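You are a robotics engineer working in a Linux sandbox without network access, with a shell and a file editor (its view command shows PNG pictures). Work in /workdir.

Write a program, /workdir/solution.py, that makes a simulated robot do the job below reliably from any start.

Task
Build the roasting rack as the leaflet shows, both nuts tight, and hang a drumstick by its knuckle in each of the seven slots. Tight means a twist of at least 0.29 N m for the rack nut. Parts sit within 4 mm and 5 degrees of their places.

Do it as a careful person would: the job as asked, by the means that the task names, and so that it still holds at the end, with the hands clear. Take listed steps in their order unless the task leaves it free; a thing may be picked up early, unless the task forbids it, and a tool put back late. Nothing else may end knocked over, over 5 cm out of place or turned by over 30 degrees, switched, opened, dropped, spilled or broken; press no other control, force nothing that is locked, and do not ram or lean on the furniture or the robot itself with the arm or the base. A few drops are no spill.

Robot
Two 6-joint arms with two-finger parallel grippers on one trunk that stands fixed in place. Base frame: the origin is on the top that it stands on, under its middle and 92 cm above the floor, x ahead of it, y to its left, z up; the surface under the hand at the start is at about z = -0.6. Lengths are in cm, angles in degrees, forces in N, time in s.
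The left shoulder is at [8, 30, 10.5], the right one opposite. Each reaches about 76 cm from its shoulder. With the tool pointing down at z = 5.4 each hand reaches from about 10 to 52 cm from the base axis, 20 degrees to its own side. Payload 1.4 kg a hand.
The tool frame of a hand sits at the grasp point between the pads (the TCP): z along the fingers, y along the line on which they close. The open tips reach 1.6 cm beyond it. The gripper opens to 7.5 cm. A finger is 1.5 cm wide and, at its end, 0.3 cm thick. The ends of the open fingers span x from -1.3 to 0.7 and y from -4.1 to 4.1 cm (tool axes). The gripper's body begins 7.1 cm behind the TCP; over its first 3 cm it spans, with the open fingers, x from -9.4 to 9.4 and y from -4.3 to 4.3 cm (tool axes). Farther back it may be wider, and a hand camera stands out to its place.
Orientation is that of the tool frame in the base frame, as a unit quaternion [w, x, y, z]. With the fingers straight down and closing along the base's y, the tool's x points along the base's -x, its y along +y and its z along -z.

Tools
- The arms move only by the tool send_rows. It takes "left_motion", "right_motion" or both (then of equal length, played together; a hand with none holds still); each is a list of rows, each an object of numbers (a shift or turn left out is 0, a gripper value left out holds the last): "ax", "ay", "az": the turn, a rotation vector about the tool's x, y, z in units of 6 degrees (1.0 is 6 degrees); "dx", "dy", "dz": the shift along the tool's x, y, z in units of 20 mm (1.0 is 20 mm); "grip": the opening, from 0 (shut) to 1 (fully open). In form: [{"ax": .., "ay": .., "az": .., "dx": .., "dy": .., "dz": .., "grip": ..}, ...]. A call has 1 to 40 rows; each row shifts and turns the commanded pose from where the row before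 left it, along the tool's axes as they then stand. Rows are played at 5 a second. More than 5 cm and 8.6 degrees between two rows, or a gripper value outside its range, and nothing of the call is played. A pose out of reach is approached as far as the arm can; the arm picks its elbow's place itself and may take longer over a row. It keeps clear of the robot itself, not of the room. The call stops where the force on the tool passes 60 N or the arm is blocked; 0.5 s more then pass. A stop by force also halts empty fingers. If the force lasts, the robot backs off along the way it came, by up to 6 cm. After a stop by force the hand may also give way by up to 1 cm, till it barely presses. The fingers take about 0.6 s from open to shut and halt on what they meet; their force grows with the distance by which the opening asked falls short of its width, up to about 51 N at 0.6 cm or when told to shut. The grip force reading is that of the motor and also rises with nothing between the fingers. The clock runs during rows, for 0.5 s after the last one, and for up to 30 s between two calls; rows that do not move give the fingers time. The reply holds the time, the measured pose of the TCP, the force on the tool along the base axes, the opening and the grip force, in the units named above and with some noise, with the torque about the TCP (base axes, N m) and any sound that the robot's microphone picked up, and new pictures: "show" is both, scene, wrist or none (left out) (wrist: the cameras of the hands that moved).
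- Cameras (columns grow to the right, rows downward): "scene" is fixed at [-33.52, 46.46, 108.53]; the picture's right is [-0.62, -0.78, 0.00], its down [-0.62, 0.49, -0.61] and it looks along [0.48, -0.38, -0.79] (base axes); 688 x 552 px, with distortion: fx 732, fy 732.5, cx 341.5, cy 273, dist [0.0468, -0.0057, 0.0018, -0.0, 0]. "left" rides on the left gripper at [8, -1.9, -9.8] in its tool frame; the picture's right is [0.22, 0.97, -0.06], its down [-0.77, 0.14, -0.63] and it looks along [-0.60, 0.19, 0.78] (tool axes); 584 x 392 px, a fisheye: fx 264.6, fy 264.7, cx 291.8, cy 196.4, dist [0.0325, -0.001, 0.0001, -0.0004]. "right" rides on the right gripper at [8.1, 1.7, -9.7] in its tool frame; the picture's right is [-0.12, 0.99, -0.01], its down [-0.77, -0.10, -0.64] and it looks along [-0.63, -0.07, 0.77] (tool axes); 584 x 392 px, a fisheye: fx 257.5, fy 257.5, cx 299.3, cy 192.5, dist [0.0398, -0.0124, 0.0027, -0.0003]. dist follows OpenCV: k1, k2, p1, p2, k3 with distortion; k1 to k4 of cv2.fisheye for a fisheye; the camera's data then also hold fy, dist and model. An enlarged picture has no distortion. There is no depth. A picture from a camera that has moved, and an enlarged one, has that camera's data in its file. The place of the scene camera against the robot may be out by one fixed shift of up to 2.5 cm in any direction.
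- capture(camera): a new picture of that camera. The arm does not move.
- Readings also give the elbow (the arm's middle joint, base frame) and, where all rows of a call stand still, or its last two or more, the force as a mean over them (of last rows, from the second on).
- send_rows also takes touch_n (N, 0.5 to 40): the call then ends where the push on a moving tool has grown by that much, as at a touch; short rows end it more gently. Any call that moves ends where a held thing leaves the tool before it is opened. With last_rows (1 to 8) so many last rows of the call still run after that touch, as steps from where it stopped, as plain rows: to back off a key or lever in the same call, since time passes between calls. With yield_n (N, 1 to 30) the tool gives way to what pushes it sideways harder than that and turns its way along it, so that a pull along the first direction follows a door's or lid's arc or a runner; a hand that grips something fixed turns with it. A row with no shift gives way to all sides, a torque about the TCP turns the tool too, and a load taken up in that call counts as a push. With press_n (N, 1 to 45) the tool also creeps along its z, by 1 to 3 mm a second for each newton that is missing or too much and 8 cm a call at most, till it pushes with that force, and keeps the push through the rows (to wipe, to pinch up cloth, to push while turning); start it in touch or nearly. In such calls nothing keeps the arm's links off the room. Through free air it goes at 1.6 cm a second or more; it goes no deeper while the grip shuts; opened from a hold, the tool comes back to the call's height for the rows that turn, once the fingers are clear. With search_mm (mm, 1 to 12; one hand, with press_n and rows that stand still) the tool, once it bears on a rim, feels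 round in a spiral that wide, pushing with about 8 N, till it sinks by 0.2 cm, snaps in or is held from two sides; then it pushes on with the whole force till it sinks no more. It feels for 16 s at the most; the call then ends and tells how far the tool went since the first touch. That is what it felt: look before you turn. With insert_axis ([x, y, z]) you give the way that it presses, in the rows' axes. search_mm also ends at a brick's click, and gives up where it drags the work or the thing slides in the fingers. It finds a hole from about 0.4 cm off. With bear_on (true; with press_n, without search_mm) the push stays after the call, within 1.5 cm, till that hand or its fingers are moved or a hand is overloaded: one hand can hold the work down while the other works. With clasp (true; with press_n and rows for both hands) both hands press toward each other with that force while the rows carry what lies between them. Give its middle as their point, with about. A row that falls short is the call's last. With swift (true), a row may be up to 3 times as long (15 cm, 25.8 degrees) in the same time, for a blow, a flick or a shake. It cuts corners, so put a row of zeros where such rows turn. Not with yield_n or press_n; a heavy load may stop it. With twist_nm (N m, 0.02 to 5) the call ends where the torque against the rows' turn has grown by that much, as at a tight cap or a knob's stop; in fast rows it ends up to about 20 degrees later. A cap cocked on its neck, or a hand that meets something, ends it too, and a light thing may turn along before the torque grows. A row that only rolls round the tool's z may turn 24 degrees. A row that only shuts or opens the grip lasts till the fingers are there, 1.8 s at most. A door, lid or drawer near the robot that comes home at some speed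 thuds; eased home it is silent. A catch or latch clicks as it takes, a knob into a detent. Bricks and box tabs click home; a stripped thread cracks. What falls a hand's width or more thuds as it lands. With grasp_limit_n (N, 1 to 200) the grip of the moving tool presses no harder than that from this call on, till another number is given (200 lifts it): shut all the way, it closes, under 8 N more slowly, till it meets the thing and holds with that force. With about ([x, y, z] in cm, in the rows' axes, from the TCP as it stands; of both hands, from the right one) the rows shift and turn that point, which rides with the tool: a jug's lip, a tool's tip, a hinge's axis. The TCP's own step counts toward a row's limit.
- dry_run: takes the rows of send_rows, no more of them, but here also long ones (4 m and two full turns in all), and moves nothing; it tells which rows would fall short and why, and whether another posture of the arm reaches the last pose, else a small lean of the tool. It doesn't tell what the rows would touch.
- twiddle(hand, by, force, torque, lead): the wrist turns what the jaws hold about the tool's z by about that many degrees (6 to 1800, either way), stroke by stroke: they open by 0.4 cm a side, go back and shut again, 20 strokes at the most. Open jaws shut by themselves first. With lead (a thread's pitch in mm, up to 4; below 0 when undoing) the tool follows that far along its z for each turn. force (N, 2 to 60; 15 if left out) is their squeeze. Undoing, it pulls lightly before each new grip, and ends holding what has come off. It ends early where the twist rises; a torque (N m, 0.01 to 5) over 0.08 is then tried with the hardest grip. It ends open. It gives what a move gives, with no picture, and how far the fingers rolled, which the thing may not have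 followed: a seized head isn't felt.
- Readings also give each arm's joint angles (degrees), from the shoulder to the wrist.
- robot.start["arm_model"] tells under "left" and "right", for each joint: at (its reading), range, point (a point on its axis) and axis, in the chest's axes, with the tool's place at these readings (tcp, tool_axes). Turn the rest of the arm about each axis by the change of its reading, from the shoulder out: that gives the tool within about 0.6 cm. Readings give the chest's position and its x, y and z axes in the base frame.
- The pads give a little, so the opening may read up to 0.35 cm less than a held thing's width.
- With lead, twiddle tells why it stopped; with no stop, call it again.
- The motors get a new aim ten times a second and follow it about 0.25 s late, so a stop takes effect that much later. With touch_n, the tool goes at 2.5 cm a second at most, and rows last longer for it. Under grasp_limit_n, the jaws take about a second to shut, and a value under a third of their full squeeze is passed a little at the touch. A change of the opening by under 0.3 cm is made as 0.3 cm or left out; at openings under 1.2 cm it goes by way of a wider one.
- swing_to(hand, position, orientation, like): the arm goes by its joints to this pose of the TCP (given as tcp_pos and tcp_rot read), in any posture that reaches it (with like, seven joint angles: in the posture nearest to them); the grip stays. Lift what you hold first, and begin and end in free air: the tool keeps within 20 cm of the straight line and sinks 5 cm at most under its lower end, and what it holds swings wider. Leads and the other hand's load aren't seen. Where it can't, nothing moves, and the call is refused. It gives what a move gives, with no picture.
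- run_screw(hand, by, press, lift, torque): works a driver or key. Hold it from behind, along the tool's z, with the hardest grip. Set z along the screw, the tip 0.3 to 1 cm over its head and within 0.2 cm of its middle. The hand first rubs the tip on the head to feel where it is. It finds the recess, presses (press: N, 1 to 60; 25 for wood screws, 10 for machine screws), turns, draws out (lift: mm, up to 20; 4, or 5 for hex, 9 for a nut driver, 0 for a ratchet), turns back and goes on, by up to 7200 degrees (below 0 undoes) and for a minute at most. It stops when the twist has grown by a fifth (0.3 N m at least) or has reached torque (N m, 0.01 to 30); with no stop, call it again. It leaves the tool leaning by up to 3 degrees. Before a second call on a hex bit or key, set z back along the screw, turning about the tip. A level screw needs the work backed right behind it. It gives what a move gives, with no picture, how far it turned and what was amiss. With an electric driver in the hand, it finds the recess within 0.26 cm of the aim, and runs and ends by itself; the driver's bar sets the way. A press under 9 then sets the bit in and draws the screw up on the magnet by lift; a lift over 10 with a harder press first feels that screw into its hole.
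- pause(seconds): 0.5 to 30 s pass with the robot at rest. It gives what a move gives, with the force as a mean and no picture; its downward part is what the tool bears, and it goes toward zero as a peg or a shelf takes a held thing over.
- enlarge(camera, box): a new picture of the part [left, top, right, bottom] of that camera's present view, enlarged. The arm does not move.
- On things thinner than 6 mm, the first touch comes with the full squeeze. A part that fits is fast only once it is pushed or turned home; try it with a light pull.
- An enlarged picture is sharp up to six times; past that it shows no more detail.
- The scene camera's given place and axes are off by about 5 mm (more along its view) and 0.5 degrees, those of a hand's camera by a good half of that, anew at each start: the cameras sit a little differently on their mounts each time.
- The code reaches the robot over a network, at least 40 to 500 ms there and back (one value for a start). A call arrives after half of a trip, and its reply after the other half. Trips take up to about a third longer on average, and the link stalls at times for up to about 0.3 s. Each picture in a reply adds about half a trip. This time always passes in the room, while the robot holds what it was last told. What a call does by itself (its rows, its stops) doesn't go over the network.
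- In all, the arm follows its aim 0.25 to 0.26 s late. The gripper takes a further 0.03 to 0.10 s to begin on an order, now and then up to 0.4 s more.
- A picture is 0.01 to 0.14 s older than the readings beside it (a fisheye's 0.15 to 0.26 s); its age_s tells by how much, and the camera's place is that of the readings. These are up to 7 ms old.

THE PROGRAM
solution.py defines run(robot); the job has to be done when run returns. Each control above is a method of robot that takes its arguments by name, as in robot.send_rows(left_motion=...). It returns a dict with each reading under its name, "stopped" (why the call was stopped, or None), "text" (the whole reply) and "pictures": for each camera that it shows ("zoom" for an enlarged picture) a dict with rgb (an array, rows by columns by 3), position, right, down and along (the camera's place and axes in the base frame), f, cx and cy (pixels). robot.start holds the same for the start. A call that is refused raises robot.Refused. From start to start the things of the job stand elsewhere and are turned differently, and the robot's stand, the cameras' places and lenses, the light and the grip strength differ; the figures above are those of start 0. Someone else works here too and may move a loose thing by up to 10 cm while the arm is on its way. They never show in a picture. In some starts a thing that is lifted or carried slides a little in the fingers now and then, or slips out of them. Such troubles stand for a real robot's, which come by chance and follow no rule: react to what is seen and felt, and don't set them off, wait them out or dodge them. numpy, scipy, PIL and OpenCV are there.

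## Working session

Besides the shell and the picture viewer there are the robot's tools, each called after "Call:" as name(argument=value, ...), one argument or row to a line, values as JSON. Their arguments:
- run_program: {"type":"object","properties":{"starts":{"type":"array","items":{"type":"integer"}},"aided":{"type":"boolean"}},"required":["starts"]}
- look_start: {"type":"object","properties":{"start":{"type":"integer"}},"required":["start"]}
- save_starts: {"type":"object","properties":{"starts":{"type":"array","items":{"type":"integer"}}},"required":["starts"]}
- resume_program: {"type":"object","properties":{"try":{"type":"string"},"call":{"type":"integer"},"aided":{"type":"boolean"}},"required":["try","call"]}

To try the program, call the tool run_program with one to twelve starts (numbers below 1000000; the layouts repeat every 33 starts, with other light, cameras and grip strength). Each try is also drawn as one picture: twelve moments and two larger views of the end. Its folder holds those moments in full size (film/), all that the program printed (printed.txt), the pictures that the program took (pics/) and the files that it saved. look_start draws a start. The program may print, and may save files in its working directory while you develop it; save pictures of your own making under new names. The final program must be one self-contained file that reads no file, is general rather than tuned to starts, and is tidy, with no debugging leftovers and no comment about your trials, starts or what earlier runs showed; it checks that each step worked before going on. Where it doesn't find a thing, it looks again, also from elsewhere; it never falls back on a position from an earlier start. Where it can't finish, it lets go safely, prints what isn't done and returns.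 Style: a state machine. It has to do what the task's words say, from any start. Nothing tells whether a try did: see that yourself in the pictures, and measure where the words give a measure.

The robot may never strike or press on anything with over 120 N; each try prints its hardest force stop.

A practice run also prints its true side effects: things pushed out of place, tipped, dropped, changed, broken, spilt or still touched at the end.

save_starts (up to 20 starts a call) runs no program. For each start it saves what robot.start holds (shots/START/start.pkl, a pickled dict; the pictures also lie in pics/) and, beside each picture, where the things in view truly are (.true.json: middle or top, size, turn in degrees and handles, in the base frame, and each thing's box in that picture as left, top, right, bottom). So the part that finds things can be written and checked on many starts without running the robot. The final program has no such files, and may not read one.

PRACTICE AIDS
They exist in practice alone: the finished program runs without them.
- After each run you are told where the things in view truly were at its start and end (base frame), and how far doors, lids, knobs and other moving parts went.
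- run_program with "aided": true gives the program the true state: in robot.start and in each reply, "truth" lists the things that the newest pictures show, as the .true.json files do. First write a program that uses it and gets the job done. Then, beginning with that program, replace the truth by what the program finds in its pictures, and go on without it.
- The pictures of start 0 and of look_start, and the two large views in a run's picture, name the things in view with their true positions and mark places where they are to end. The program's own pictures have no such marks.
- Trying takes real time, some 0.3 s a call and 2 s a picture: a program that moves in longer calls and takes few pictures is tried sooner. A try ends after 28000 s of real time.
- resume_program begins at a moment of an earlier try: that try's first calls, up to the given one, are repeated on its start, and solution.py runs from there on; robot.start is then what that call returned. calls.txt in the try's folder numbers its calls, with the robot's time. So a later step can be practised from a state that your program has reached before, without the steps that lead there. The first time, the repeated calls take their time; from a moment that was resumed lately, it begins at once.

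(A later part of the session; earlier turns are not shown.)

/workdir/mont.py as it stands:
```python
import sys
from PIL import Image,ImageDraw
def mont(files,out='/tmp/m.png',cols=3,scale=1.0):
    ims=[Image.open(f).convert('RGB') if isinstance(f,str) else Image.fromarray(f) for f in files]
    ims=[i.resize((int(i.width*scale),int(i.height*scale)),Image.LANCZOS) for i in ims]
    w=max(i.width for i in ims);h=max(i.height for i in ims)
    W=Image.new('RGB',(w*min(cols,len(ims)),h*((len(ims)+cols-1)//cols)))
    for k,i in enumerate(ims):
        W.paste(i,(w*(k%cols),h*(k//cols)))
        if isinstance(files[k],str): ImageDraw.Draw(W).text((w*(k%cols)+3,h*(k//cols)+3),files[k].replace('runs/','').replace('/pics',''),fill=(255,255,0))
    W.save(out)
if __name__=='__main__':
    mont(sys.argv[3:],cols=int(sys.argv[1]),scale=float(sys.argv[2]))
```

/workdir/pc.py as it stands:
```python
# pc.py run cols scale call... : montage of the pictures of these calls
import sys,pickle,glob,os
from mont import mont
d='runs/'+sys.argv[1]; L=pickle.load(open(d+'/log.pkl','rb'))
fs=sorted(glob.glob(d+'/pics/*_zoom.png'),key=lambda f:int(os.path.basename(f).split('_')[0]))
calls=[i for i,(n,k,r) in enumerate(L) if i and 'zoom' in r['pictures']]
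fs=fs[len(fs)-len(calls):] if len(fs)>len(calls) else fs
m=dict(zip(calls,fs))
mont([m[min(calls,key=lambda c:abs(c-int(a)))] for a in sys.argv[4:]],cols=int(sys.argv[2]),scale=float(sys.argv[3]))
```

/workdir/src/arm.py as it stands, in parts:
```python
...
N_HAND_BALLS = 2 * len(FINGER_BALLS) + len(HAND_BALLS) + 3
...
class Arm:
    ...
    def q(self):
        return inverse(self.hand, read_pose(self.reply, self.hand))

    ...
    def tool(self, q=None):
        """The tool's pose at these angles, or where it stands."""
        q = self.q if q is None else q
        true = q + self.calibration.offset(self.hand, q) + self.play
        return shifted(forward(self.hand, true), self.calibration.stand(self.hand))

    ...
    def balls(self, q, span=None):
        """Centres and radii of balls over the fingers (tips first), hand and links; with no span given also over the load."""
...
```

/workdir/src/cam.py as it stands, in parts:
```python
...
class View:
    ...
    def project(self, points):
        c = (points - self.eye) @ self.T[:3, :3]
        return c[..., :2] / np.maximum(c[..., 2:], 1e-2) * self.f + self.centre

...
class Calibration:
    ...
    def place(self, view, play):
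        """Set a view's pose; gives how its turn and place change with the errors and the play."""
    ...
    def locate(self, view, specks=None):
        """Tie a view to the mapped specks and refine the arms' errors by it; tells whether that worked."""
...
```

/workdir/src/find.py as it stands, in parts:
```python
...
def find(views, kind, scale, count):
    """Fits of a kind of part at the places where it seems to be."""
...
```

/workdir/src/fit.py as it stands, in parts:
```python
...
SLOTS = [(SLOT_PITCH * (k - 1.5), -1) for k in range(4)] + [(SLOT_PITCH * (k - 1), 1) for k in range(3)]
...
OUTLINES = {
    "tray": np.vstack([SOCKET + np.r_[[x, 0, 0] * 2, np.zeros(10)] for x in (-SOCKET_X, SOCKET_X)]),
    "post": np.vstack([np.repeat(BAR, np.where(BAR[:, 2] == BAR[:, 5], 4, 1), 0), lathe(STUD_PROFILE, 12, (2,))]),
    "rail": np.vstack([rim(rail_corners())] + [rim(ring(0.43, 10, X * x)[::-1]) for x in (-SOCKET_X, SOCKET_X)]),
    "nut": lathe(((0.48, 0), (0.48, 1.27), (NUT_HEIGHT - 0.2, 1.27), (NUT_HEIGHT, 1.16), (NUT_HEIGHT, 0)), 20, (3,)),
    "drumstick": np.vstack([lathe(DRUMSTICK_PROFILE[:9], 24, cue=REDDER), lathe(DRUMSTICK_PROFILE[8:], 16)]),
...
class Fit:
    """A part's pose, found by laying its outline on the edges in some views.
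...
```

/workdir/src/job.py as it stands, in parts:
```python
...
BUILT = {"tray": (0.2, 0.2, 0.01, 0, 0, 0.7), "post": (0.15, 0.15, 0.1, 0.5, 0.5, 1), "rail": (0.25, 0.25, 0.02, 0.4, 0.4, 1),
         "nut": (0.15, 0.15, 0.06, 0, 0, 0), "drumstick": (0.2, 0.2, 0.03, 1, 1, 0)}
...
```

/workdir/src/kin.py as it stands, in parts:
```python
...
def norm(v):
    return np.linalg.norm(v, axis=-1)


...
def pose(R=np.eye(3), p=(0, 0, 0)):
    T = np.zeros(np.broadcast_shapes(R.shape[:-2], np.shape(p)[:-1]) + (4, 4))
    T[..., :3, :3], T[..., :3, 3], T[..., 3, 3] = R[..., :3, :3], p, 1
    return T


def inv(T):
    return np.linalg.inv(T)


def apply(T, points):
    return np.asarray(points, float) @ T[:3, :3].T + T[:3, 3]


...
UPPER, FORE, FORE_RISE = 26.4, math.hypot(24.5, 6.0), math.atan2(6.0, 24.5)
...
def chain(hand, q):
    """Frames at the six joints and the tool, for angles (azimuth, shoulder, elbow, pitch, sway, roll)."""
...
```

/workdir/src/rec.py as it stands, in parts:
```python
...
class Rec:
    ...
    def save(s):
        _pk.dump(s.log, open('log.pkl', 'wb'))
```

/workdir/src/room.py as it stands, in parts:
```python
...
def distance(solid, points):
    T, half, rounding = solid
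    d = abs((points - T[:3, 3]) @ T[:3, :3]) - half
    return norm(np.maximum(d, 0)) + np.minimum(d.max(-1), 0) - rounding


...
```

```bash
cd /workdir && cat > off.py <<'E'
# offline replay helper: R=Run('022_start0',ck); R.view(call) ; code namespace g
import os,pickle,glob,numpy as np,cv2
from PIL import Image
from mont import mont
import __main__
np.set_printoptions(precision=2,suppress=True,linewidth=200)
g=__main__.__dict__
exec(''.join(open('/workdir/src/%s.py'%x).read() for x in 'kin cam fit find arm room plan job'.split()),g)
g['P']=lambda *a:print(*['%.2f'%x if isinstance(x,float) else x for x in a])
class Run:
    def __init__(s,name,ck=None,offset=0):
        s.d=d='/workdir/runs/'+name; s.L=L=pickle.load(open(d+'/log.pkl','rb'))
        fs=sorted(glob.glob(d+'/pics/*_zoom.png'),key=lambda f:int(os.path.basename(f).split('_')[0]))
        s.calls=[i for i,(n,k,r) in enumerate(L) if i and 'zoom' in r['pictures']]
        s.files=dict(zip(s.calls,fs[:len(s.calls)] if not offset else fs[len(fs)-len(s.calls):]))
        s.cks=sorted(int(f.split('_')[-1][:-4]) for f in glob.glob(d+'/ck_*.pkl'))
        if ck is not None: s.load(ck)
    def load(s,ck):
        ck=max([c for c in s.cks if c<=ck] or [s.cks[0]])
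        u=pickle.Unpickler(open(s.d+'/ck_%d.pkl'%ck,'rb')); u.persistent_load=lambda i:None if i=='robot' else g['Trouble']() if i=='trouble' else g[i[6:]]
        s.J=u.load(); return s.J
    def view(s,c,play=None):
        n,k,r=s.L[c]; p=dict(r['pictures']['zoom'],rgb=np.array(Image.open(s.files[c]).convert('RGB'))); h=k['camera']
        op=[x[2][h+'_opening'] for x in s.L[:c] if h+'_opening' in x[2]][-1]
        C=s.J.calibration; v=C.view(p,h,op)
        if play is None and s.L[c-1][0]=='enlarge' and s.L[c-1][1]['camera']==h:
            w=s.view(c-1); C.place(v,w.play); v.doubt=w.doubt
        else: C.locate(v)
        return v
def over(v,outline,T,s,im=None,c=(0,255,0)):
    im=v.rgb.copy() if im is None else im
    for e in g['visible_edges'](g['OUTLINES'][outline] if isinstance(outline,str) else outline,T,s,v)[0]:
        cv2.polylines(im,[np.clip(v.project(g['apply'](T,np.array([e[0]*.75+e[1]*.25,e[0]*.25+e[1]*.75])))*16,-1e6,1e6).astype(np.int32).reshape(-1,1,2)],False,c,1,cv2.LINE_AA,4)
    return im
E
cat > /tmp/a.py <<'E'
import sys; sys.path.insert(0,'/workdir')
from off import *
R=Run('022_start0',840); J=R.J; rail=J.rail; ims=[]
for c in [c for c in R.calls if 705<c<960 and R.L[c-1][0]!='enlarge']:
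    v=R.view(c); out=[]
    f=Fit(OUTLINES['rail'],[v],rail.T,J.scale,pose(p=rail.T[:3,3]),BUILT['rail'])
    if f.pieces<20: continue
    for s in SLOTS:
        T=f.T@pose(p=np.array([s[0],s[1]*2,0])*J.scale)
        k=Fit(OUTLINES['knuckle'],[v],T,J.scale,T,(.1,.4,.02,1,1,0))
        out.append('%5.2f'%(apply(inv(f.T),k.T[:3,3])[1]/J.scale) if k.support>.6 and k.pieces>15 else '  -  ' if k.pieces>15 else '     ')
    print(c,f.T[:3,3],f.T[:2,2]*57,'%.2f'%f.support,*out)
E
python /tmp/a.py; python pc.py 022_start0 4 0.6 821 824 827 834 839 843 852 855
```

```text
709 [19.86  3.76 13.87] [-1.    0.07] 0.64   -     -     -   -1.96   -           -  
727 [19.66  3.68 13.86] [-1.21 -0.13] 0.59   -               -1.74   -              
730 [19.82  3.72 13.86] [-1.07 -0.16] 0.58   -     -     -   -1.91   -     -        
736 [19.94  3.74 13.86] [-0.84 -0.05] 0.63   -     -     -   -1.85   -     -     -  
741 [19.77  3.75 13.87] [-1.42 -0.1 ] 0.64   -   -1.67   -   -1.90   -     -     -  
758 [19.61  3.74 13.87] [-1.19  0.02] 0.62   -               -1.83         -        
761 [19.7   3.74 13.86] [-1.1   0.03] 0.60   -   -1.53   -   -1.94         -     -  
766 [19.71  3.74 13.86] [-1.07  0.05] 0.54   -   -1.76   -   -1.99   -     -     -  
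771 [19.67  3.74 13.87] [-1.41  0.17] 0.66   -   -1.95 -1.65 -1.98   -     -     -  
794 [19.57  3.53 13.85] [-1.08 -0.45] 0.50   -   -1.80 -1.53 -1.67         -     -  
797 [19.72  3.79 13.87] [-1.06  0.03] 0.53   -   -1.66 -1.56 -1.96   -     -     -  
801 [19.61  3.75 13.87] [-1.15  0.24] 0.57 -1.34 -1.82 -1.41               -     -  
806 [19.7   3.7  13.86] [-1.32 -0.06] 0.62 -1.47 -2.41 -1.65   -     -     -     -  
824 [19.73  3.75 13.85] [-0.67 -0.26] 0.76             -1.74 -2.19         -     -  
827 [19.66  3.72 13.86] [-1.17 -0.1 ] 0.73         -   -1.67 -2.09   -     -     -  
834 [19.75  3.74 13.85] [-0.63 -0.21] 0.74         -   -1.78 -2.19   -     -    2.76
839 [19.7   3.75 13.87] [-1.34 -0.14] 0.63 -1.53   -   -1.66 -2.08   -     -    1.92
858 [19.85  3.49 13.86] [-0.92  0.26] 0.77 -1.57   -                 -     -        
861 [19.71  3.5  13.88] [-1.63 -0.  ] 0.71 -1.42   -                 -     -        
869 [19.92  3.51 13.85] [-0.54  0.2 ] 0.69 -1.61   -   -1.83         -     -    1.74
874 [19.99  3.46 13.88] [-1.55  0.01] 0.65 -1.40   -   -1.56        2.06   -    1.84
893 [20.07  3.56 13.88] [-0.74  0.05] 0.73         -   -1.78        1.95   -    1.77
896 [20.01  3.54 13.89] [-0.4  -0.19] 0.73         -   -1.80        1.93  2.59   -  
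904 [20.09  3.48 13.89] [-0.28 -0.17] 0.61 -1.69   -   -1.72 -2.39  1.88   -    1.82
909 [20.19  3.48 13.87] [-0.3 -0.3] 0.69 -1.64   -   -1.75 -2.28  1.92   -    1.85
913 [20.04  3.58 13.87] [-0.34 -0.24] 0.58 -1.54   -   -1.65 -2.19  1.97   -    1.86
916 [19.88  3.44 13.87] [-1.37  0.02] 0.54 -1.49   -   -1.54 -2.05  2.01   -     -  
920 [20.04  3.47 13.86] [-0.81  0.14] 0.69 -1.63   -   -1.70 -2.18  1.97   -    1.91
925 [20.03  3.49 13.86] [-1.04  0.18] 0.76         -                1.88   -        
932 [19.99  3.53 13.86] [-1.03  0.13] 0.67 -1.58   -   -1.66 -2.17  1.94   -    1.90
935 [19.95  3.58 13.85] [-0.8   0.09] 0.71 -1.63   -   -1.72        1.93   -    1.87
938 [19.93  3.49 13.87] [-1.49  0.12] 0.60 -1.48   -   -1.61 -2.09  1.97   -    1.86
946 [19.96  3.52 13.86] [-0.59  0.09] 0.58 -1.70   -   -1.80 -2.31  1.85   -    1.77
951 [19.92  3.49 13.87] [-1.34  0.09] 0.54 -1.55   -   -1.61 -2.09  1.98  1.79  1.84
954 [19.97  3.47 13.86] [-1.06  0.24] 0.51 -1.65   -   -1.63 -2.07  1.96  1.79  1.83
957 [20.05  3.53 13.86] [-0.71 -0.4 ] 0.63 -1.65   -   -1.68 -2.21  1.93  1.75  1.85
```

View /tmp/m.png

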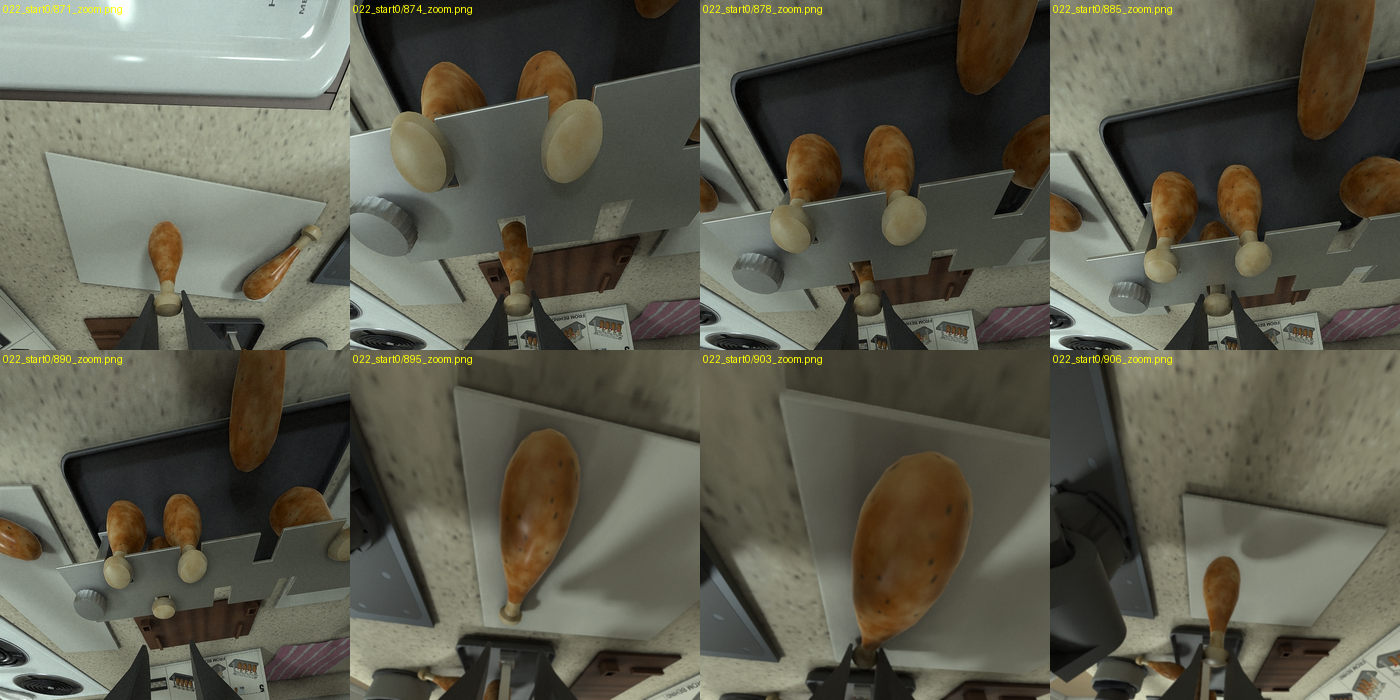

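```bash
cd /workdir && ls start0/pics shots/0/pics; python - <<'E'
import json
d=json.load(open('shots/0/pics/000_scene.true.json'))
print(json.dumps(d)[:1500])
E
ls runs/022_start0/film; grep -n -i -E "place|goal|end" runs/022_start0/printed.txt | head
```

```text
shots/0/pics:
000_left.json
000_left.png
000_left.true.json
000_right.json
000_right.png
000_right.true.json
000_scene.json
000_scene.png
000_scene.true.json

start0/pics:
000_left.json
000_left.png
000_right.json
000_right.png
000_scene.json
000_scene.png
{"time_s": 0.0, "things": [{"name": "drip tray", "centre": [19.9, 4.0, 0.8], "size": [28.3, 13.6, 2.9], "yaw": -86.0, "tilt": 0, "foot_top_z": [-0.6, 2.3], "box": [262, 278, 433, 424]}, {"name": "rack post", "centre": [35.7, 14.2, 7.4], "size": [1.2, 1.2, 14.6], "yaw": 99.0, "tilt": 0, "foot_top_z": [0.1, 14.8], "box": [235, 265, 253, 319]}, {"name": "rack post", "centre": [40.1, -5.6, 7.4], "size": [1.2, 1.2, 14.6], "yaw": 109.0, "tilt": 0, "foot_top_z": [0.1, 14.8], "box": [317, 194, 327, 251]}, {"name": "slotted rail", "centre": [44.0, 5.9, 1.4], "size": [26.1, 5.8, 0.3], "yaw": 98.0, "tilt": 0, "foot_top_z": [1.3, 1.6], "box": [218, 214, 318, 302]}, {"name": "chicken drumstick", "centre": [19.0, 28.9, 1.7], "size": [4.0, 3.8, 11.3], "yaw": -3.0, "tilt": 95, "foot_top_z": [-0.7, 4.1], "box": [194, 407, 262, 455]}, {"name": "chicken drumstick", "centre": [26.0, 29.9, 1.7], "size": [4.0, 3.8, 11.3], "yaw": -157.0, "tilt": 95, "foot_top_z": [-0.7, 4.1], "box": [173, 385, 207, 435]}, {"name": "chicken drumstick", "centre": [33.1, 27.6, 1.7], "size": [4.0, 3.8, 11.3], "yaw": -6.0, "tilt": 95, "foot_top_z": [-0.7, 4.1], "box": [155, 357, 190, 385]}, {"name": "chicken drumstick", "centre": [18.7, -21.8, 1.8], "size": [4.0, 3.8, 11.3], "yaw": -28.0, "tilt": 95,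 "foot_top_z": [-0.6, 4.2], "box": [434, 262, 496, 284]}, {"name": "chicken drumstick", "centre": [27.4, -24.1, 1.8], "size": [4.0, 3.8, 11.3], "yaw": 166.0, "tilt": 95, "foot_top_z": [-0.6, 4.2], "box": [412, 220, 469, 252]
00_0s.png
01_44s.png
02_140s.png
03_215s.png
04_301s.png
05_466s.png
06_638s.png
07_970s.png
08_1138s.png
09_1331s.png
10_1645s.png
11_1879s.png
```

View /workdir/runs/022_start0/film.png

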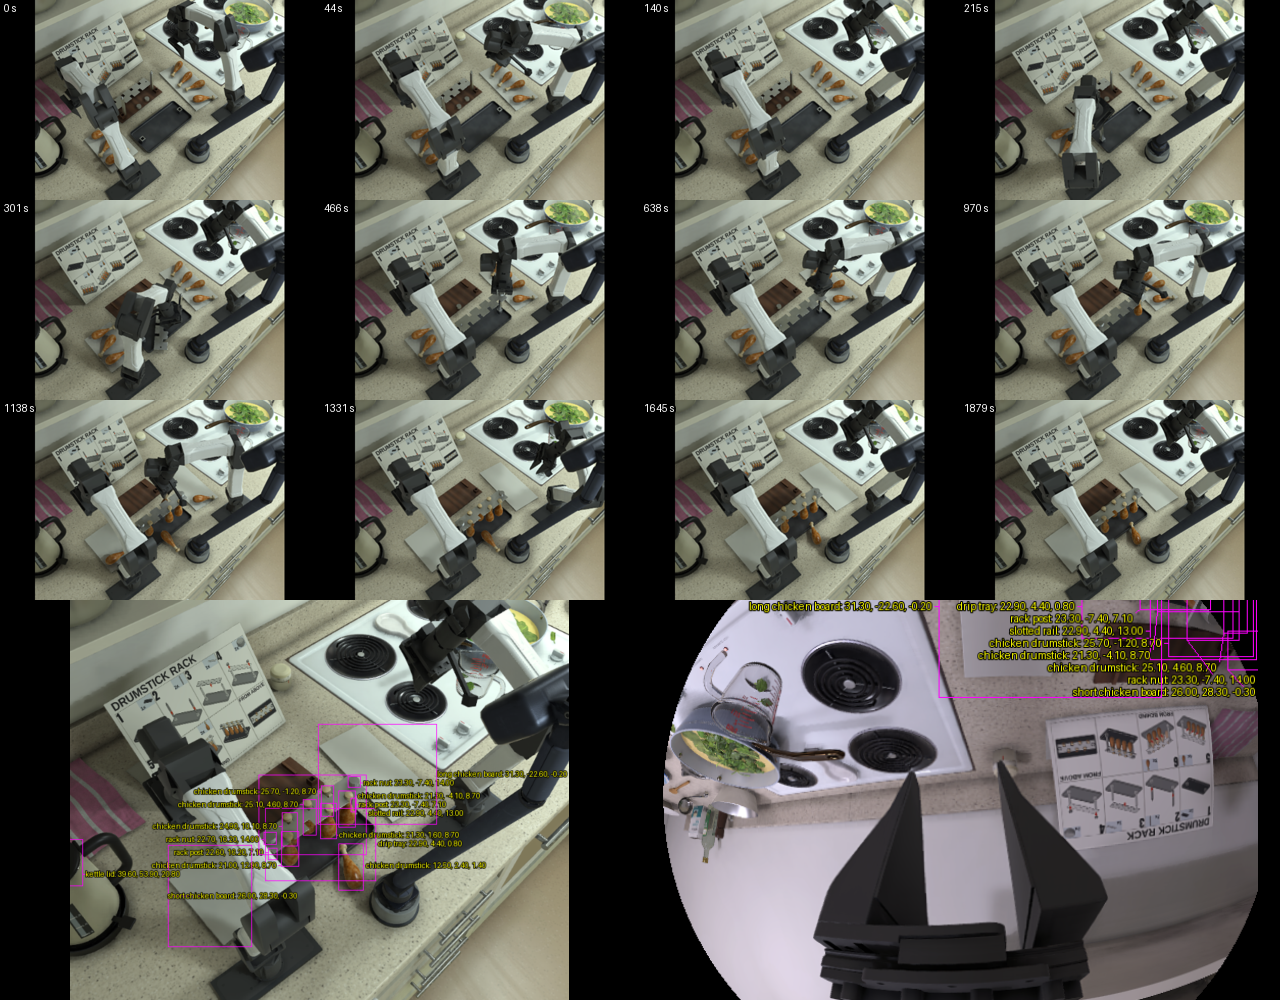

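```bash
cd /workdir && python - <<'E'
from PIL import Image
im=Image.open('runs/022_start0/pics/946_zoom.png').crop((0,210,200,340)).resize((1200,780),Image.BICUBIC); im.save('/tmp/m.png')
E
```

```text
(no output)
```

View /tmp/m.png

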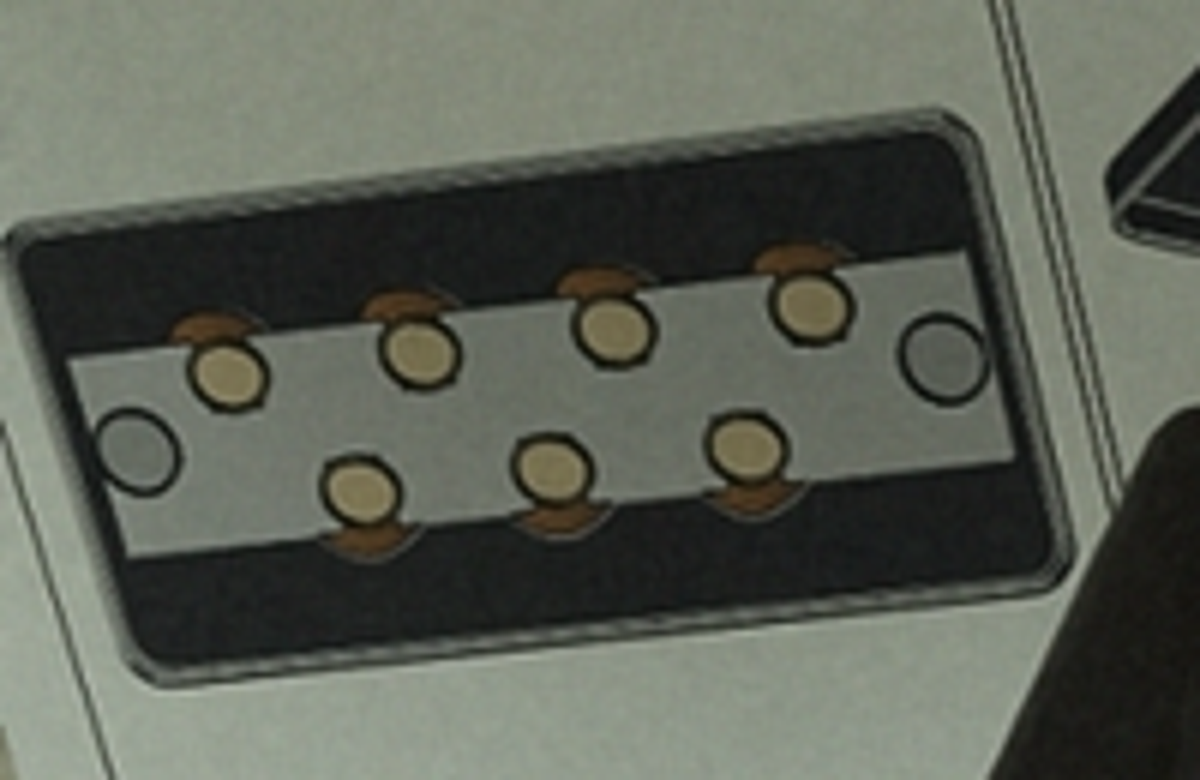

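```bash
cd /workdir
python - <<'E'
import pickle,collections,numpy as np
L=pickle.load(open('runs/022_start0/log.pkl','rb'))
for a,b,w in ((0,61,190),(61,140,142),(140,226,167),(226,454,491),(454,678,495),(678,952,541)):
    c=collections.defaultdict(lambda:[0,0])
    for n,k,r in L[a+1:b+1]: c[n][0]+=1; c[n][1]+=r['wall']
    print(a,b,w,{k:(v[0],round(v[1])) for k,v in c.items()},'compute',round(w-sum(v[1] for v in c.values())))
E
nproc; free -g; du -sh runs; df -h /workdir | tail -1; cat src/find.py
```

```text
0 61 190 {'send_rows': (35, 122), 'enlarge': (26, 22)} compute 47
61 140 142 {'send_rows': (51, 113), 'enlarge': (28, 25)} compute 3
140 226 167 {'send_rows': (60, 131), 'enlarge': (26, 20)} compute 16
226 454 491 {'send_rows': (203, 465), 'enlarge': (25, 20)} compute 6
454 678 495 {'send_rows': (197, 469), 'enlarge': (27, 22)} compute 5
678 952 541 {'send_rows': (154, 401), 'enlarge': (120, 93)} compute 46
2
               total        used        free      shared  buff/cache   available
Mem:               3           0           3           0           0           3
Swap:              0           0           0
2.6G	runs
/dev/vda        252G  4.2G   78G   6% /


# ---------------------------------------------------------------- searching
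CELL, COUNTER = 0.2, ((2, -75), (62, 55))
# The ways in which a part may rest, and how far it may be from them.
RESTS = {
    "rail": [(pose(p=Z * z), (0.2, 0.2, 0.4, 1, 1, 1)) for z in (2.2, 0.8)],
    "post": [(pose(p=Z * 0.5), (0.2, 0.2, 0.3, 0.1, 0.1, 23)), (pose(turn(Y, 90), (-7, 0, 1.1)), (0.4, 0.4, 0.5, 3, 3, 2))],
    "nut": [(pose(p=Z * 0.5), (0.2, 0.2, 0.3, 0, 0, 0)), (pose(turn(Y, 90), (-0.9, 0, 1.7)), (0.2, 0.2, 0.3, 0, 0, 8))],
    "drumstick": [(pose(turn(Y, 95), (4.5, 0, 1.9)), (0.3, 0.3, 0.4, 3, 3, 3))],
}


def trust(view, points):
    """How much a view counts at these points: the more, the nearer and the steeper it sees them."""
    shown = cv2.erode(view.shows(points).astype(np.uint8), np.ones((5, 5)))
    return np.float32(shown * view.eye[2] ** 4 / norm(points - view.eye) ** 6)


def peaks(score, count, apart):
    """Rows and columns of the highest summits that lie so many cm apart."""
    r, c = np.nonzero((score == ndimage.maximum_filter(score, int(2 * apart / CELL))) & (score > 0.1))
    return np.c_[r, c][np.argsort(-score[r, c])[:count]]


def level_matches(views, outline, rest, scale, count):
    """Poses in which an outline, as seen from above, lies best on the edges that the views agree on."""
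    ends, cues = facing_edges(outline, scale, apply(inv(rest), 300 * Z))
    ends, cues = apply(rest, ends[::1 + len(ends) // 70]), cues[::1 + len(ends) // 70]
    points, slopes, weights = grid(*COUNTER, CELL, np.median(ends[..., 2])), 0, 1e-6
    for view in views:
        image, weight = blur(sample(view.colours(), view.project(points)), 0.8), trust(view, points)[..., None]
        slopes += weight * np.dstack([cv2.Sobel(image, cv2.CV_32F, *d, scale=0.3) for d in ((1, 0), (0, 1))])
        weights += weight
    slopes, strengths, pad, (rows, cols) = slopes / weights, {}, int(16 / CELL), points.shape[:2]
    best, best_yaw = np.zeros((2, rows, cols), np.float32)
    for yaw in np.arange(0, 360, 20 / norm(ends[..., :2]).max()):
        turned, score = ends @ turn(Z, yaw).T, np.zeros_like(best)
        ways = np.round(heading(turned[:, 0] - turned[:, 1]) / 15) % 24
        for (c, r, _), way, cue in zip(np.round(turned.mean(1) / CELL).astype(int) + pad, ways, cues):
            if (way, *cue) not in strengths:
                strengths[(way, *cue)] = np.pad(edge_strength(slopes, turn(Z, 15 * way)[:2, 0], cue), pad).astype(np.float32)
            score += strengths[(way, *cue)][r:r + rows, c:c + cols]
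        best_yaw[score > best] = yaw
        best = np.maximum(best, score)
    return [pose(turn(Z, best_yaw[r, c]), points[r, c] * (1, 1, 0)) @ rest for r, c in peaks(best / len(ends), count, 2.2)]


def upright_matches(views, rest, count):
    """Poses at which the views agree on the two sides of a thin upright bar."""
    floor, scores = grid(*COUNTER, CELL, 0), []
    for z in (4, 7, 10, 12.5):
        points, score, weights = floor + Z * z, 0, 0.3
        for view in views:
            shown = view.shows(points)
            p = points[shown]
            sight = unit(p - view.eye)
            along = unit(view.project(p + Z) - view.project(p))
            sides = [edge_strength(view.slopes(view.project(p + d * unit(np.cross(sight, Z))), 2), along, np.zeros(3)) for d in (-0.7, 0.7)]
            weight, both = np.zeros((2, *shown.shape))
            weight[shown], both[shown] = np.minimum(3 * norm(sight[:, :2]), 1) * (25 / norm(p - view.eye)) ** 2, np.minimum(*sides)
            score, weights = score + weight * both, weights + weight
        scores.append(score / weights)
    return [shifted(rest, floor[r, c]) for r, c in peaks(np.prod(scores, 0) ** (1 / len(scores)), count, 2.2)]


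def best_views(views, points, count=5):
    """The views that show these points whole and largest."""
    return sorted(views, key=lambda v: -v.shows(points).mean() ** 2 * v.f / norm(points.mean(0) - v.eye))[:count]


def confirm(views, kind, guess, scale, spread, scale_spread=0.0):
    points = apply(guess, OUTLINES[kind][:, :3] * scale)
    return Fit(OUTLINES[kind], best_views(views, points), guess, scale, pose(p=points.mean(0)), spread, scale_spread)


def find_tray(views):
    """Fits of the tray to pairs of sockets; their distance gives the scale of all parts."""
    sockets = [T[:3, 3] for T in level_matches(views, SOCKET, pose(), 1.0, 6)]
    return [confirm(views, "tray", pose(turn(Z, heading(a - b)), (a + b) / 2), norm(a - b) / (2 * SOCKET_X), (0.1, 0.1, 0, 0, 0, 0.5), 0.01)
            for a in sockets for b in sockets if a[1] < b[1] and abs(norm(a - b) / (2 * SOCKET_X) - 1) < 0.14]


def find(views, kind, scale, count):
    """Fits of a kind of part at the places where it seems to be."""
    fits = []
    for rest, spread in RESTS[kind]:
        if kind == "post" and rest[2, 2] > 0.5:
            guesses = upright_matches(views, rest, count)
        else:
            guesses = level_matches(views, OUTLINES[kind], rest, scale, count)
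        fits += [confirm(views, kind, guess, scale, spread) for guess in guesses]
    return fits


def relief(views, floor):
    """Heights of the tall things on a raster: at each cell the level at which the views' patterns agree best."""
    levels, greys, scores = np.arange(29.0), [blur(v.tones().mean(-1), 1.2) for v in views], []
    for z in levels:
        points, total, squares, count = floor + Z * z, 0, 0, 0
        for view, grey in zip(views, greys):
            seen = np.float32((trust(view, points) > 0) & (norm(points - view.eye) < 3.2 * (view.eye[2] - z)))
            image = sample(grey, view.project(points))
            detail = image - blur(image, 2)
            detail *= seen / np.sqrt(blur(detail ** 2, 2.5) + 0.02 ** 2)
            total, squares, count = total + detail, squares + detail ** 2, count + seen
        scores.append(blur((total ** 2 - squares) / (count * (count - 1) + 4), 2))
    heights = levels[np.argmax(scores, 0)] * (np.max(scores, 0) > 0.35)
    patches = ndimage.label(heights > 6)[0]
    return heights * (patches > 0) * (np.bincount(patches.ravel())[patches] > 25)
```

```bash
cd /workdir && python - <<'E'
import pickle,collections,re
for run in ('022_start0','022_start10'):
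    L=pickle.load(open('runs/%s/log.pkl'%run,'rb'))
    keys=collections.Counter(k for n,a,r in L for k in r)
    print(keys.keys())
    for i,(n,a,r) in enumerate(L):
        t=r.get('text','')
        if 'out of reach' in t and i<1200: print(i,t[t.find('out of reach')-12:][:260].replace('\n',' '))
        for k in r:
            if 'sound' in k or 'heard' in k: print(i,k,r[k])
        if r.get('stopped'): print(i,r['stopped'])
E
grep -E "fetch|TROUBLE|adopt" runs/022_start0/out.txt | tail -52 | cut -c1-120 | head -24
```

```text
dict_keys(['stopped', 'text', 'clock', 'left_tcp_pos', 'left_tcp_rot', 'left_wrist_force', 'left_ft_torque', 'left_opening', 'left_finger_force', 'left_joint angles', 'left_elbow', 'right_tcp_pos', 'right_tcp_rot', 'right_wrist_force', 'right_ft_torque', 'right_opening', 'right_finger_force', 'right_joint angles', 'right_elbow', 'chest position', 'chest axes', 'pictures', 'arm_model', 'left_mean force', 'right_mean force', "left joints allow a turn about the tool's z of", 'wall', "right joints allow a turn about the tool's z of", '1.03 times; it has an f, cx and cy of its own', '1.00 times; it has an f, cx and cy of its own', '1.85 times; it has an f, cx and cy of its own', '1.81 times; it has an f, cx and cy of its own', '1.65 times; it has an f, cx and cy of its own', '2.72 times; it has an f, cx and cy of its own', '2.11 times; it has an f, cx and cy of its own', '4.43 times; it has an f, cx and cy of its own', '4.38 times; it has an f, cx and cy of its own', '4.39 times; it has an f, cx and cy of its own', '3.58 times; it has an f, cx and cy of its own', '2.75 times; it has an f, cx and cy of its own', '2.09 times; it has an f, cx and cy of its own', '4.50 times; it has an f, cx and cy of its own', '4.52 times; it has an f, cx and cy of its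 own', '4.53 times; it has an f, cx and cy of its own', '3.62 times; it has an f, cx and cy of its own', '0.68 times; it has an f, cx and cy of its own', '0.71 times; it has an f, cx and cy of its own', '0.92 times; it has an f, cx and cy of its own', '0.94 times; it has an f, cx and cy of its own', '1.16 times; it has an f, cx and cy of its own', '1.06 times; it has an f, cx and cy of its own', '4.55 times; it has an f, cx and cy of its own', '4.51 times; it has an f, cx and cy of its own', '4.14 times; it has an f, cx and cy of its own', '4.21 times; it has an f, cx and cy of its own', '4.13 times; it has an f, cx and cy of its own', '4.20 times; it has an f, cx and cy of its own', '4.19 times; it has an f, cx and cy of its own', '4.18 times; it has an f, cx and cy of its own', '4.44 times; it has an f, cx and cy of its own', '4.40 times; it has an f, cx and cy of its own', '4.28 times; it has an f, cx and cy of its own', '4.25 times; it has an f, cx and cy of its own', '4.29 times; it has an f, cx and cy of its own', '4.24 times; it has an f, cx and cy of its own', '4.22 times; it has an f, cx and cy of its own', '1.88 times; it has an f, cx and cy of its own', '1.46 times; it has an f, cx and cy of its own', '3.60 times; it has an f, cx and cy of its own', '3.79 times; it has an f, cx and cy of its own', '3.80 times; it has an f, cx and cy of its own', '4.46 times; it has an f, cx and cy of its own', '1.99 times; it has an f, cx and cy of its own', '1.64 times; it has an f, cx and cy of its own', '3.65 times; it has an f, cx and cy of its own', '3.86 times; it has an f, cx and cy of its own', '3.84 times; it has an f, cx and cy of its own', '3.83 times; it has an f, cx and cy of its own', '1.50 times; it has an f, cx and cy of its own', '3.61 times; it has an f, cx and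 cy of its own', '3.81 times; it has an f, cx and cy of its own', '1.90 times; it has an f, cx and cy of its own', '1.66 times; it has an f, cx and cy of its own', '3.72 times; it has an f, cx and cy of its own', '3.85 times; it has an f, cx and cy of its own', '4.05 times; it has an f, cx and cy of its own', '1.95 times; it has an f, cx and cy of its own', '1.49 times; it has an f, cx and cy of its own', '3.78 times; it has an f, cx and cy of its own', '3.73 times; it has an f, cx and cy of its own', '4.32 times; it has an f, cx and cy of its own', '1.67 times; it has an f, cx and cy of its own', '1.72 times; it has an f, cx and cy of its own', '3.76 times; it has an f, cx and cy of its own', '3.74 times; it has an f, cx and cy of its own', '3.07 times; it has an f, cx and cy of its own', '2.94 times; it has an f, cx and cy of its own', '3.89 times; it has an f, cx and cy of its own', '3.70 times; it has an f, cx and cy of its own', '3.69 times; it has an f, cx and cy of its own', '3.71 times; it has an f, cx and cy of its own', '1.82 times; it has an f, cx and cy of its own', '2.37 times; it has an f, cx and cy of its own', '1.94 times; it has an f, cx and cy of its own', '2.10 times; it has an f, cx and cy of its own', '1.80 times; it has an f, cx and cy of its own', '1.58 times; it has an f, cx and cy of its own', '1.73 times; it has an f, cx and cy of its own', '1.76 times; it has an f, cx and cy of its own', '1.89 times; it has an f, cx and cy of its own', '1.54 times; it has an f, cx and cy of its own', '1.75 times; it has an f, cx and cy of its own', '1.84 times; it has an f, cx and cy of its own', '1.51 times; it has an f, cx and cy of its own', '2.84 times; it has an f, cx and cy of its own', 'right hand out of reach, approached as far as the arm can', '2.77 times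; it has an f, cx and cy of its own', '2.51 times; it has an f, cx and cy of its own', '3.96 times; it has an f, cx and cy of its own', '3.99 times; it has an f, cx and cy of its own', '2.29 times; it has an f, cx and cy of its own', '1.63 times; it has an f, cx and cy of its own', '1.79 times; it has an f, cx and cy of its own', '1.68 times; it has an f, cx and cy of its own', '1.69 times; it has an f, cx and cy of its own', '2.35 times; it has an f, cx and cy of its own', '2.00 times; it has an f, cx and cy of its own', '2.04 times; it has an f, cx and cy of its own', '2.03 times; it has an f, cx and cy of its own', '2.54 times; it has an f, cx and cy of its own', '1.83 times; it has an f, cx and cy of its own', '2.43 times; it has an f, cx and cy of its own', '1.59 times; it has an f, cx and cy of its own', '1.77 times; it has an f, cx and cy of its own', '1.97 times; it has an f, cx and cy of its own', '1.60 times; it has an f, cx and cy of its own', '1.86 times; it has an f, cx and cy of its own', '1.87 times; it has an f, cx and cy of its own', '1.74 times; it has an f, cx and cy of its own', '1.47 times; it has an f, cx and cy of its own', '1.78 times; it has an f, cx and cy of its own', '2.34 times; it has an f, cx and cy of its own', '1.61 times; it has an f, cx and cy of its own', '3.00 times; it has an f, cx and cy of its own', '3.02 times; it has an f, cx and cy of its own', '3.01 times; it has an f, cx and cy of its own', '2.99 times; it has an f, cx and cy of its own', '3.04 times; it has an f, cx and cy of its own', '3.05 times; it has an f, cx and cy of its own', '3.03 times; it has an f, cx and cy of its own'])
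1016  right hand out of reach, approached as far as the arm can: row 1 (row 1: the arm would meet the robot's body; short by 0.5 cm and 1.0 degrees) right joints allow a turn about the tool's z of: [0.0, -30.0] chest position: [0.0, 0.01, 10.5] chest axes: [[1.0, 0
1195  right hand out of reach, approached as far as the arm can: row 4 (row 4: the arm would meet the robot's body; short by 0.5 cm and 1.0 degrees) right joints allow a turn about the tool's z of: [0.0, -30.0] chest position: [0.0, 0.01, 10.5] chest axes: [[1.0, 0
dict_keys(['stopped', 'text', 'clock', 'left_tcp_pos', 'left_tcp_rot', 'left_wrist_force', 'left_ft_torque', 'left_opening', 'left_finger_force', 'left_joint angles', 'left_elbow', 'right_tcp_pos', 'right_tcp_rot', 'right_wrist_force', 'right_ft_torque', 'right_opening', 'right_finger_force', 'right_joint angles', 'right_elbow', 'chest position', 'chest axes', 'pictures', 'arm_model', 'left_mean force', 'right_mean force', "left joints allow a turn about the tool's z of", 'wall', "right joints allow a turn about the tool's z of", '1.05 times; it has an f, cx and cy of its own', '1.03 times; it has an f, cx and cy of its own', '1.90 times; it has an f, cx and cy of its own', '1.83 times; it has an f, cx and cy of its own', '1.71 times; it has an f, cx and cy of its own', '2.95 times; it has an f, cx and cy of its own', '2.30 times; it has an f, cx and cy of its own', '4.53 times; it has an f, cx and cy of its own', '4.50 times; it has an f, cx and cy of its own', '4.51 times; it has an f, cx and cy of its own', '4.54 times; it has an f, cx and cy of its own', '4.52 times; it has an f, cx and cy of its own', '3.31 times; it has an f, cx and cy of its own', '1.94 times; it has an f, cx and cy of its own', '1.79 times; it has an f, cx and cy of its own',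 '2.98 times; it has an f, cx and cy of its own', '2.37 times; it has an f, cx and cy of its own', '4.59 times; it has an f, cx and cy of its own', '4.60 times; it has an f, cx and cy of its own', '4.62 times; it has an f, cx and cy of its own', '4.61 times; it has an f, cx and cy of its own', '4.64 times; it has an f, cx and cy of its own', '4.63 times; it has an f, cx and cy of its own', '4.58 times; it has an f, cx and cy of its own', '4.57 times; it has an f, cx and cy of its own', '4.65 times; it has an f, cx and cy of its own'])
[1017] TROUBLE hang_drumstick the arm fell short
[1018] fetch drumstick [6.05 6.38 1.35] right 0.27 (-2.9, -1) z [-0.17 -0.01 -0.98]
[1054] TROUBLE check the tray is not where it was
[1076] adopt tray [37.4   4.47 -0.  ] [-0. -0.  1.] 0.33 0.56
[1080] TROUBLE check the tray is not where it was
[1101] adopt tray [36.6   4.13 -0.  ] [ 0. -0.  1.] 0.36 0.62
[1104] TROUBLE check the tray is not where it was
[1115] adopt tray [36.55  4.29 -0.  ] [-0.  0.  1.] 0.35 0.60
[1119] TROUBLE check the tray is not where it was
[1129] adopt tray [36.5   4.36 -0.  ] [ 0. -0.  1.] 0.34 0.58
[1132] TROUBLE check the tray is not where it was
[1176] adopt tray [23.    4.12  0.  ] [-0. -0.  1.] 0.49 0.68
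[1180] TROUBLE check the drumstick is not where it was
[1190] adopt drumstick [16.62  0.56  2.38] [ 0.93 -0.36  0.06] 0.36 0.60
[1190] fetch drumstick [16.62  0.56  2.38] right -1.47 (-2.9, -1) z [ 0.47 -0.18 -0.87]
[1196] TROUBLE hang_drumstick the arm fell short
[1197] fetch drumstick [16.59  0.59  2.39] right -1.97 (-2.9, -1) z [ 0.46 -0.18 -0.87]
[1203] TROUBLE hang_drumstick the arm fell short
[1204] fetch drumstick [16.56  0.52  2.41] right -2.09 (-2.9, -1) z [ 0.47 -0.18 -0.87]
[1210] TROUBLE hang_drumstick the arm fell short
[1211] fetch drumstick [16.62  0.56  2.41] right -2.22 (-2.9, -1) z [ 0.46 -0.18 -0.87]
[1217] TROUBLE hang_drumstick the arm fell short
[1218] fetch drumstick [16.59  0.58  2.42] right -2.45 (-2.9, -1) z [ 0.47 -0.18 -0.87]
[1224] TROUBLE hang_drumstick the arm fell short
```

```bash
cd /workdir && cat > /tmp/a.py <<'E'
import sys; sys.path.insert(0,'/workdir')
from off import *
R=Run('022_start0',1009); J=R.J
for c in (1016,1025,1195,1202):
    a=J.arms[1]; a.reply=R.L[c][2]; q=a.q; C,r=a.balls(q[None]); C=C[0]
    d=np.hypot(C[:,0]+3,C[:,1])-r; k=d.argmin()
    up=chain('right',q)[1]; b=(C[:N_HAND_BALLS]-up[:3,3])@up[:3,:3]; b[:,2]-=np.clip(b[:,2],0,UPPER)
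    o=J.arms[0]; o.reply=a.reply; C2,r2=o.balls(o.q[None]); 
    print(c,q,a.tool()[:3,3],'mast',d[k].round(1),k,C[k],r[k],'own',(norm(b)-r[:N_HAND_BALLS]).min().round(1),'other',(spatial.distance.cdist(C,C2[0])-r[:,None]-r2).min().round(1), o.q)
    print('  minx',(C[:,0]-r).min(), C[(C[:,0]-r).argmin()])
E
python /tmp/a.py
```

```text
1016 [ 83.93  24.74  99.88  53.77   1.83 -80.86] [5.43 6.72 2.05] mast 5.7 36 [-3.09  7.32 11.81] 1.6 own 24.3 other 13.5 [ -1.15 -20.48  85.51  84.85   0.91   0.9 ]
  minx -4.6904820834555725 [-3.09  7.32 11.81]
1025 [ 79.09  27.05  98.83  55.07  12.25 -75.99] [5.63 6.55 2.12] mast 5.9 36 [-0.96  7.27 13.24] 1.6 own 24.2 other 15.4 [ -1.15 -20.48  85.51  84.85   0.91   0.9 ]
  minx -2.557112158429992 [-0.96  7.27 13.24]
1195 [ 90.41  24.96 100.54  66.09 -24.54  65.13] [16.59  0.79  6.06] mast 4.6 48 [ 5.46  1.47 20.59] 4.0 own 22.4 other 13.9 [ -0.53 -20.99  85.22  85.17  -0.15   0.22]
  minx 0.9025891616361621 [ 5.4   5.38 19.76]
1202 [ 90.38  24.36 101.01  65.71 -24.41  65.05] [16.57  0.71  6.15] mast 4.6 48 [ 5.48  1.28 20.72] 4.0 own 22.4 other 14.0 [ -0.53 -20.99  85.22  85.17  -0.15   0.22]
  minx 0.9212953318954042 [ 5.42  5.2  19.91]
```

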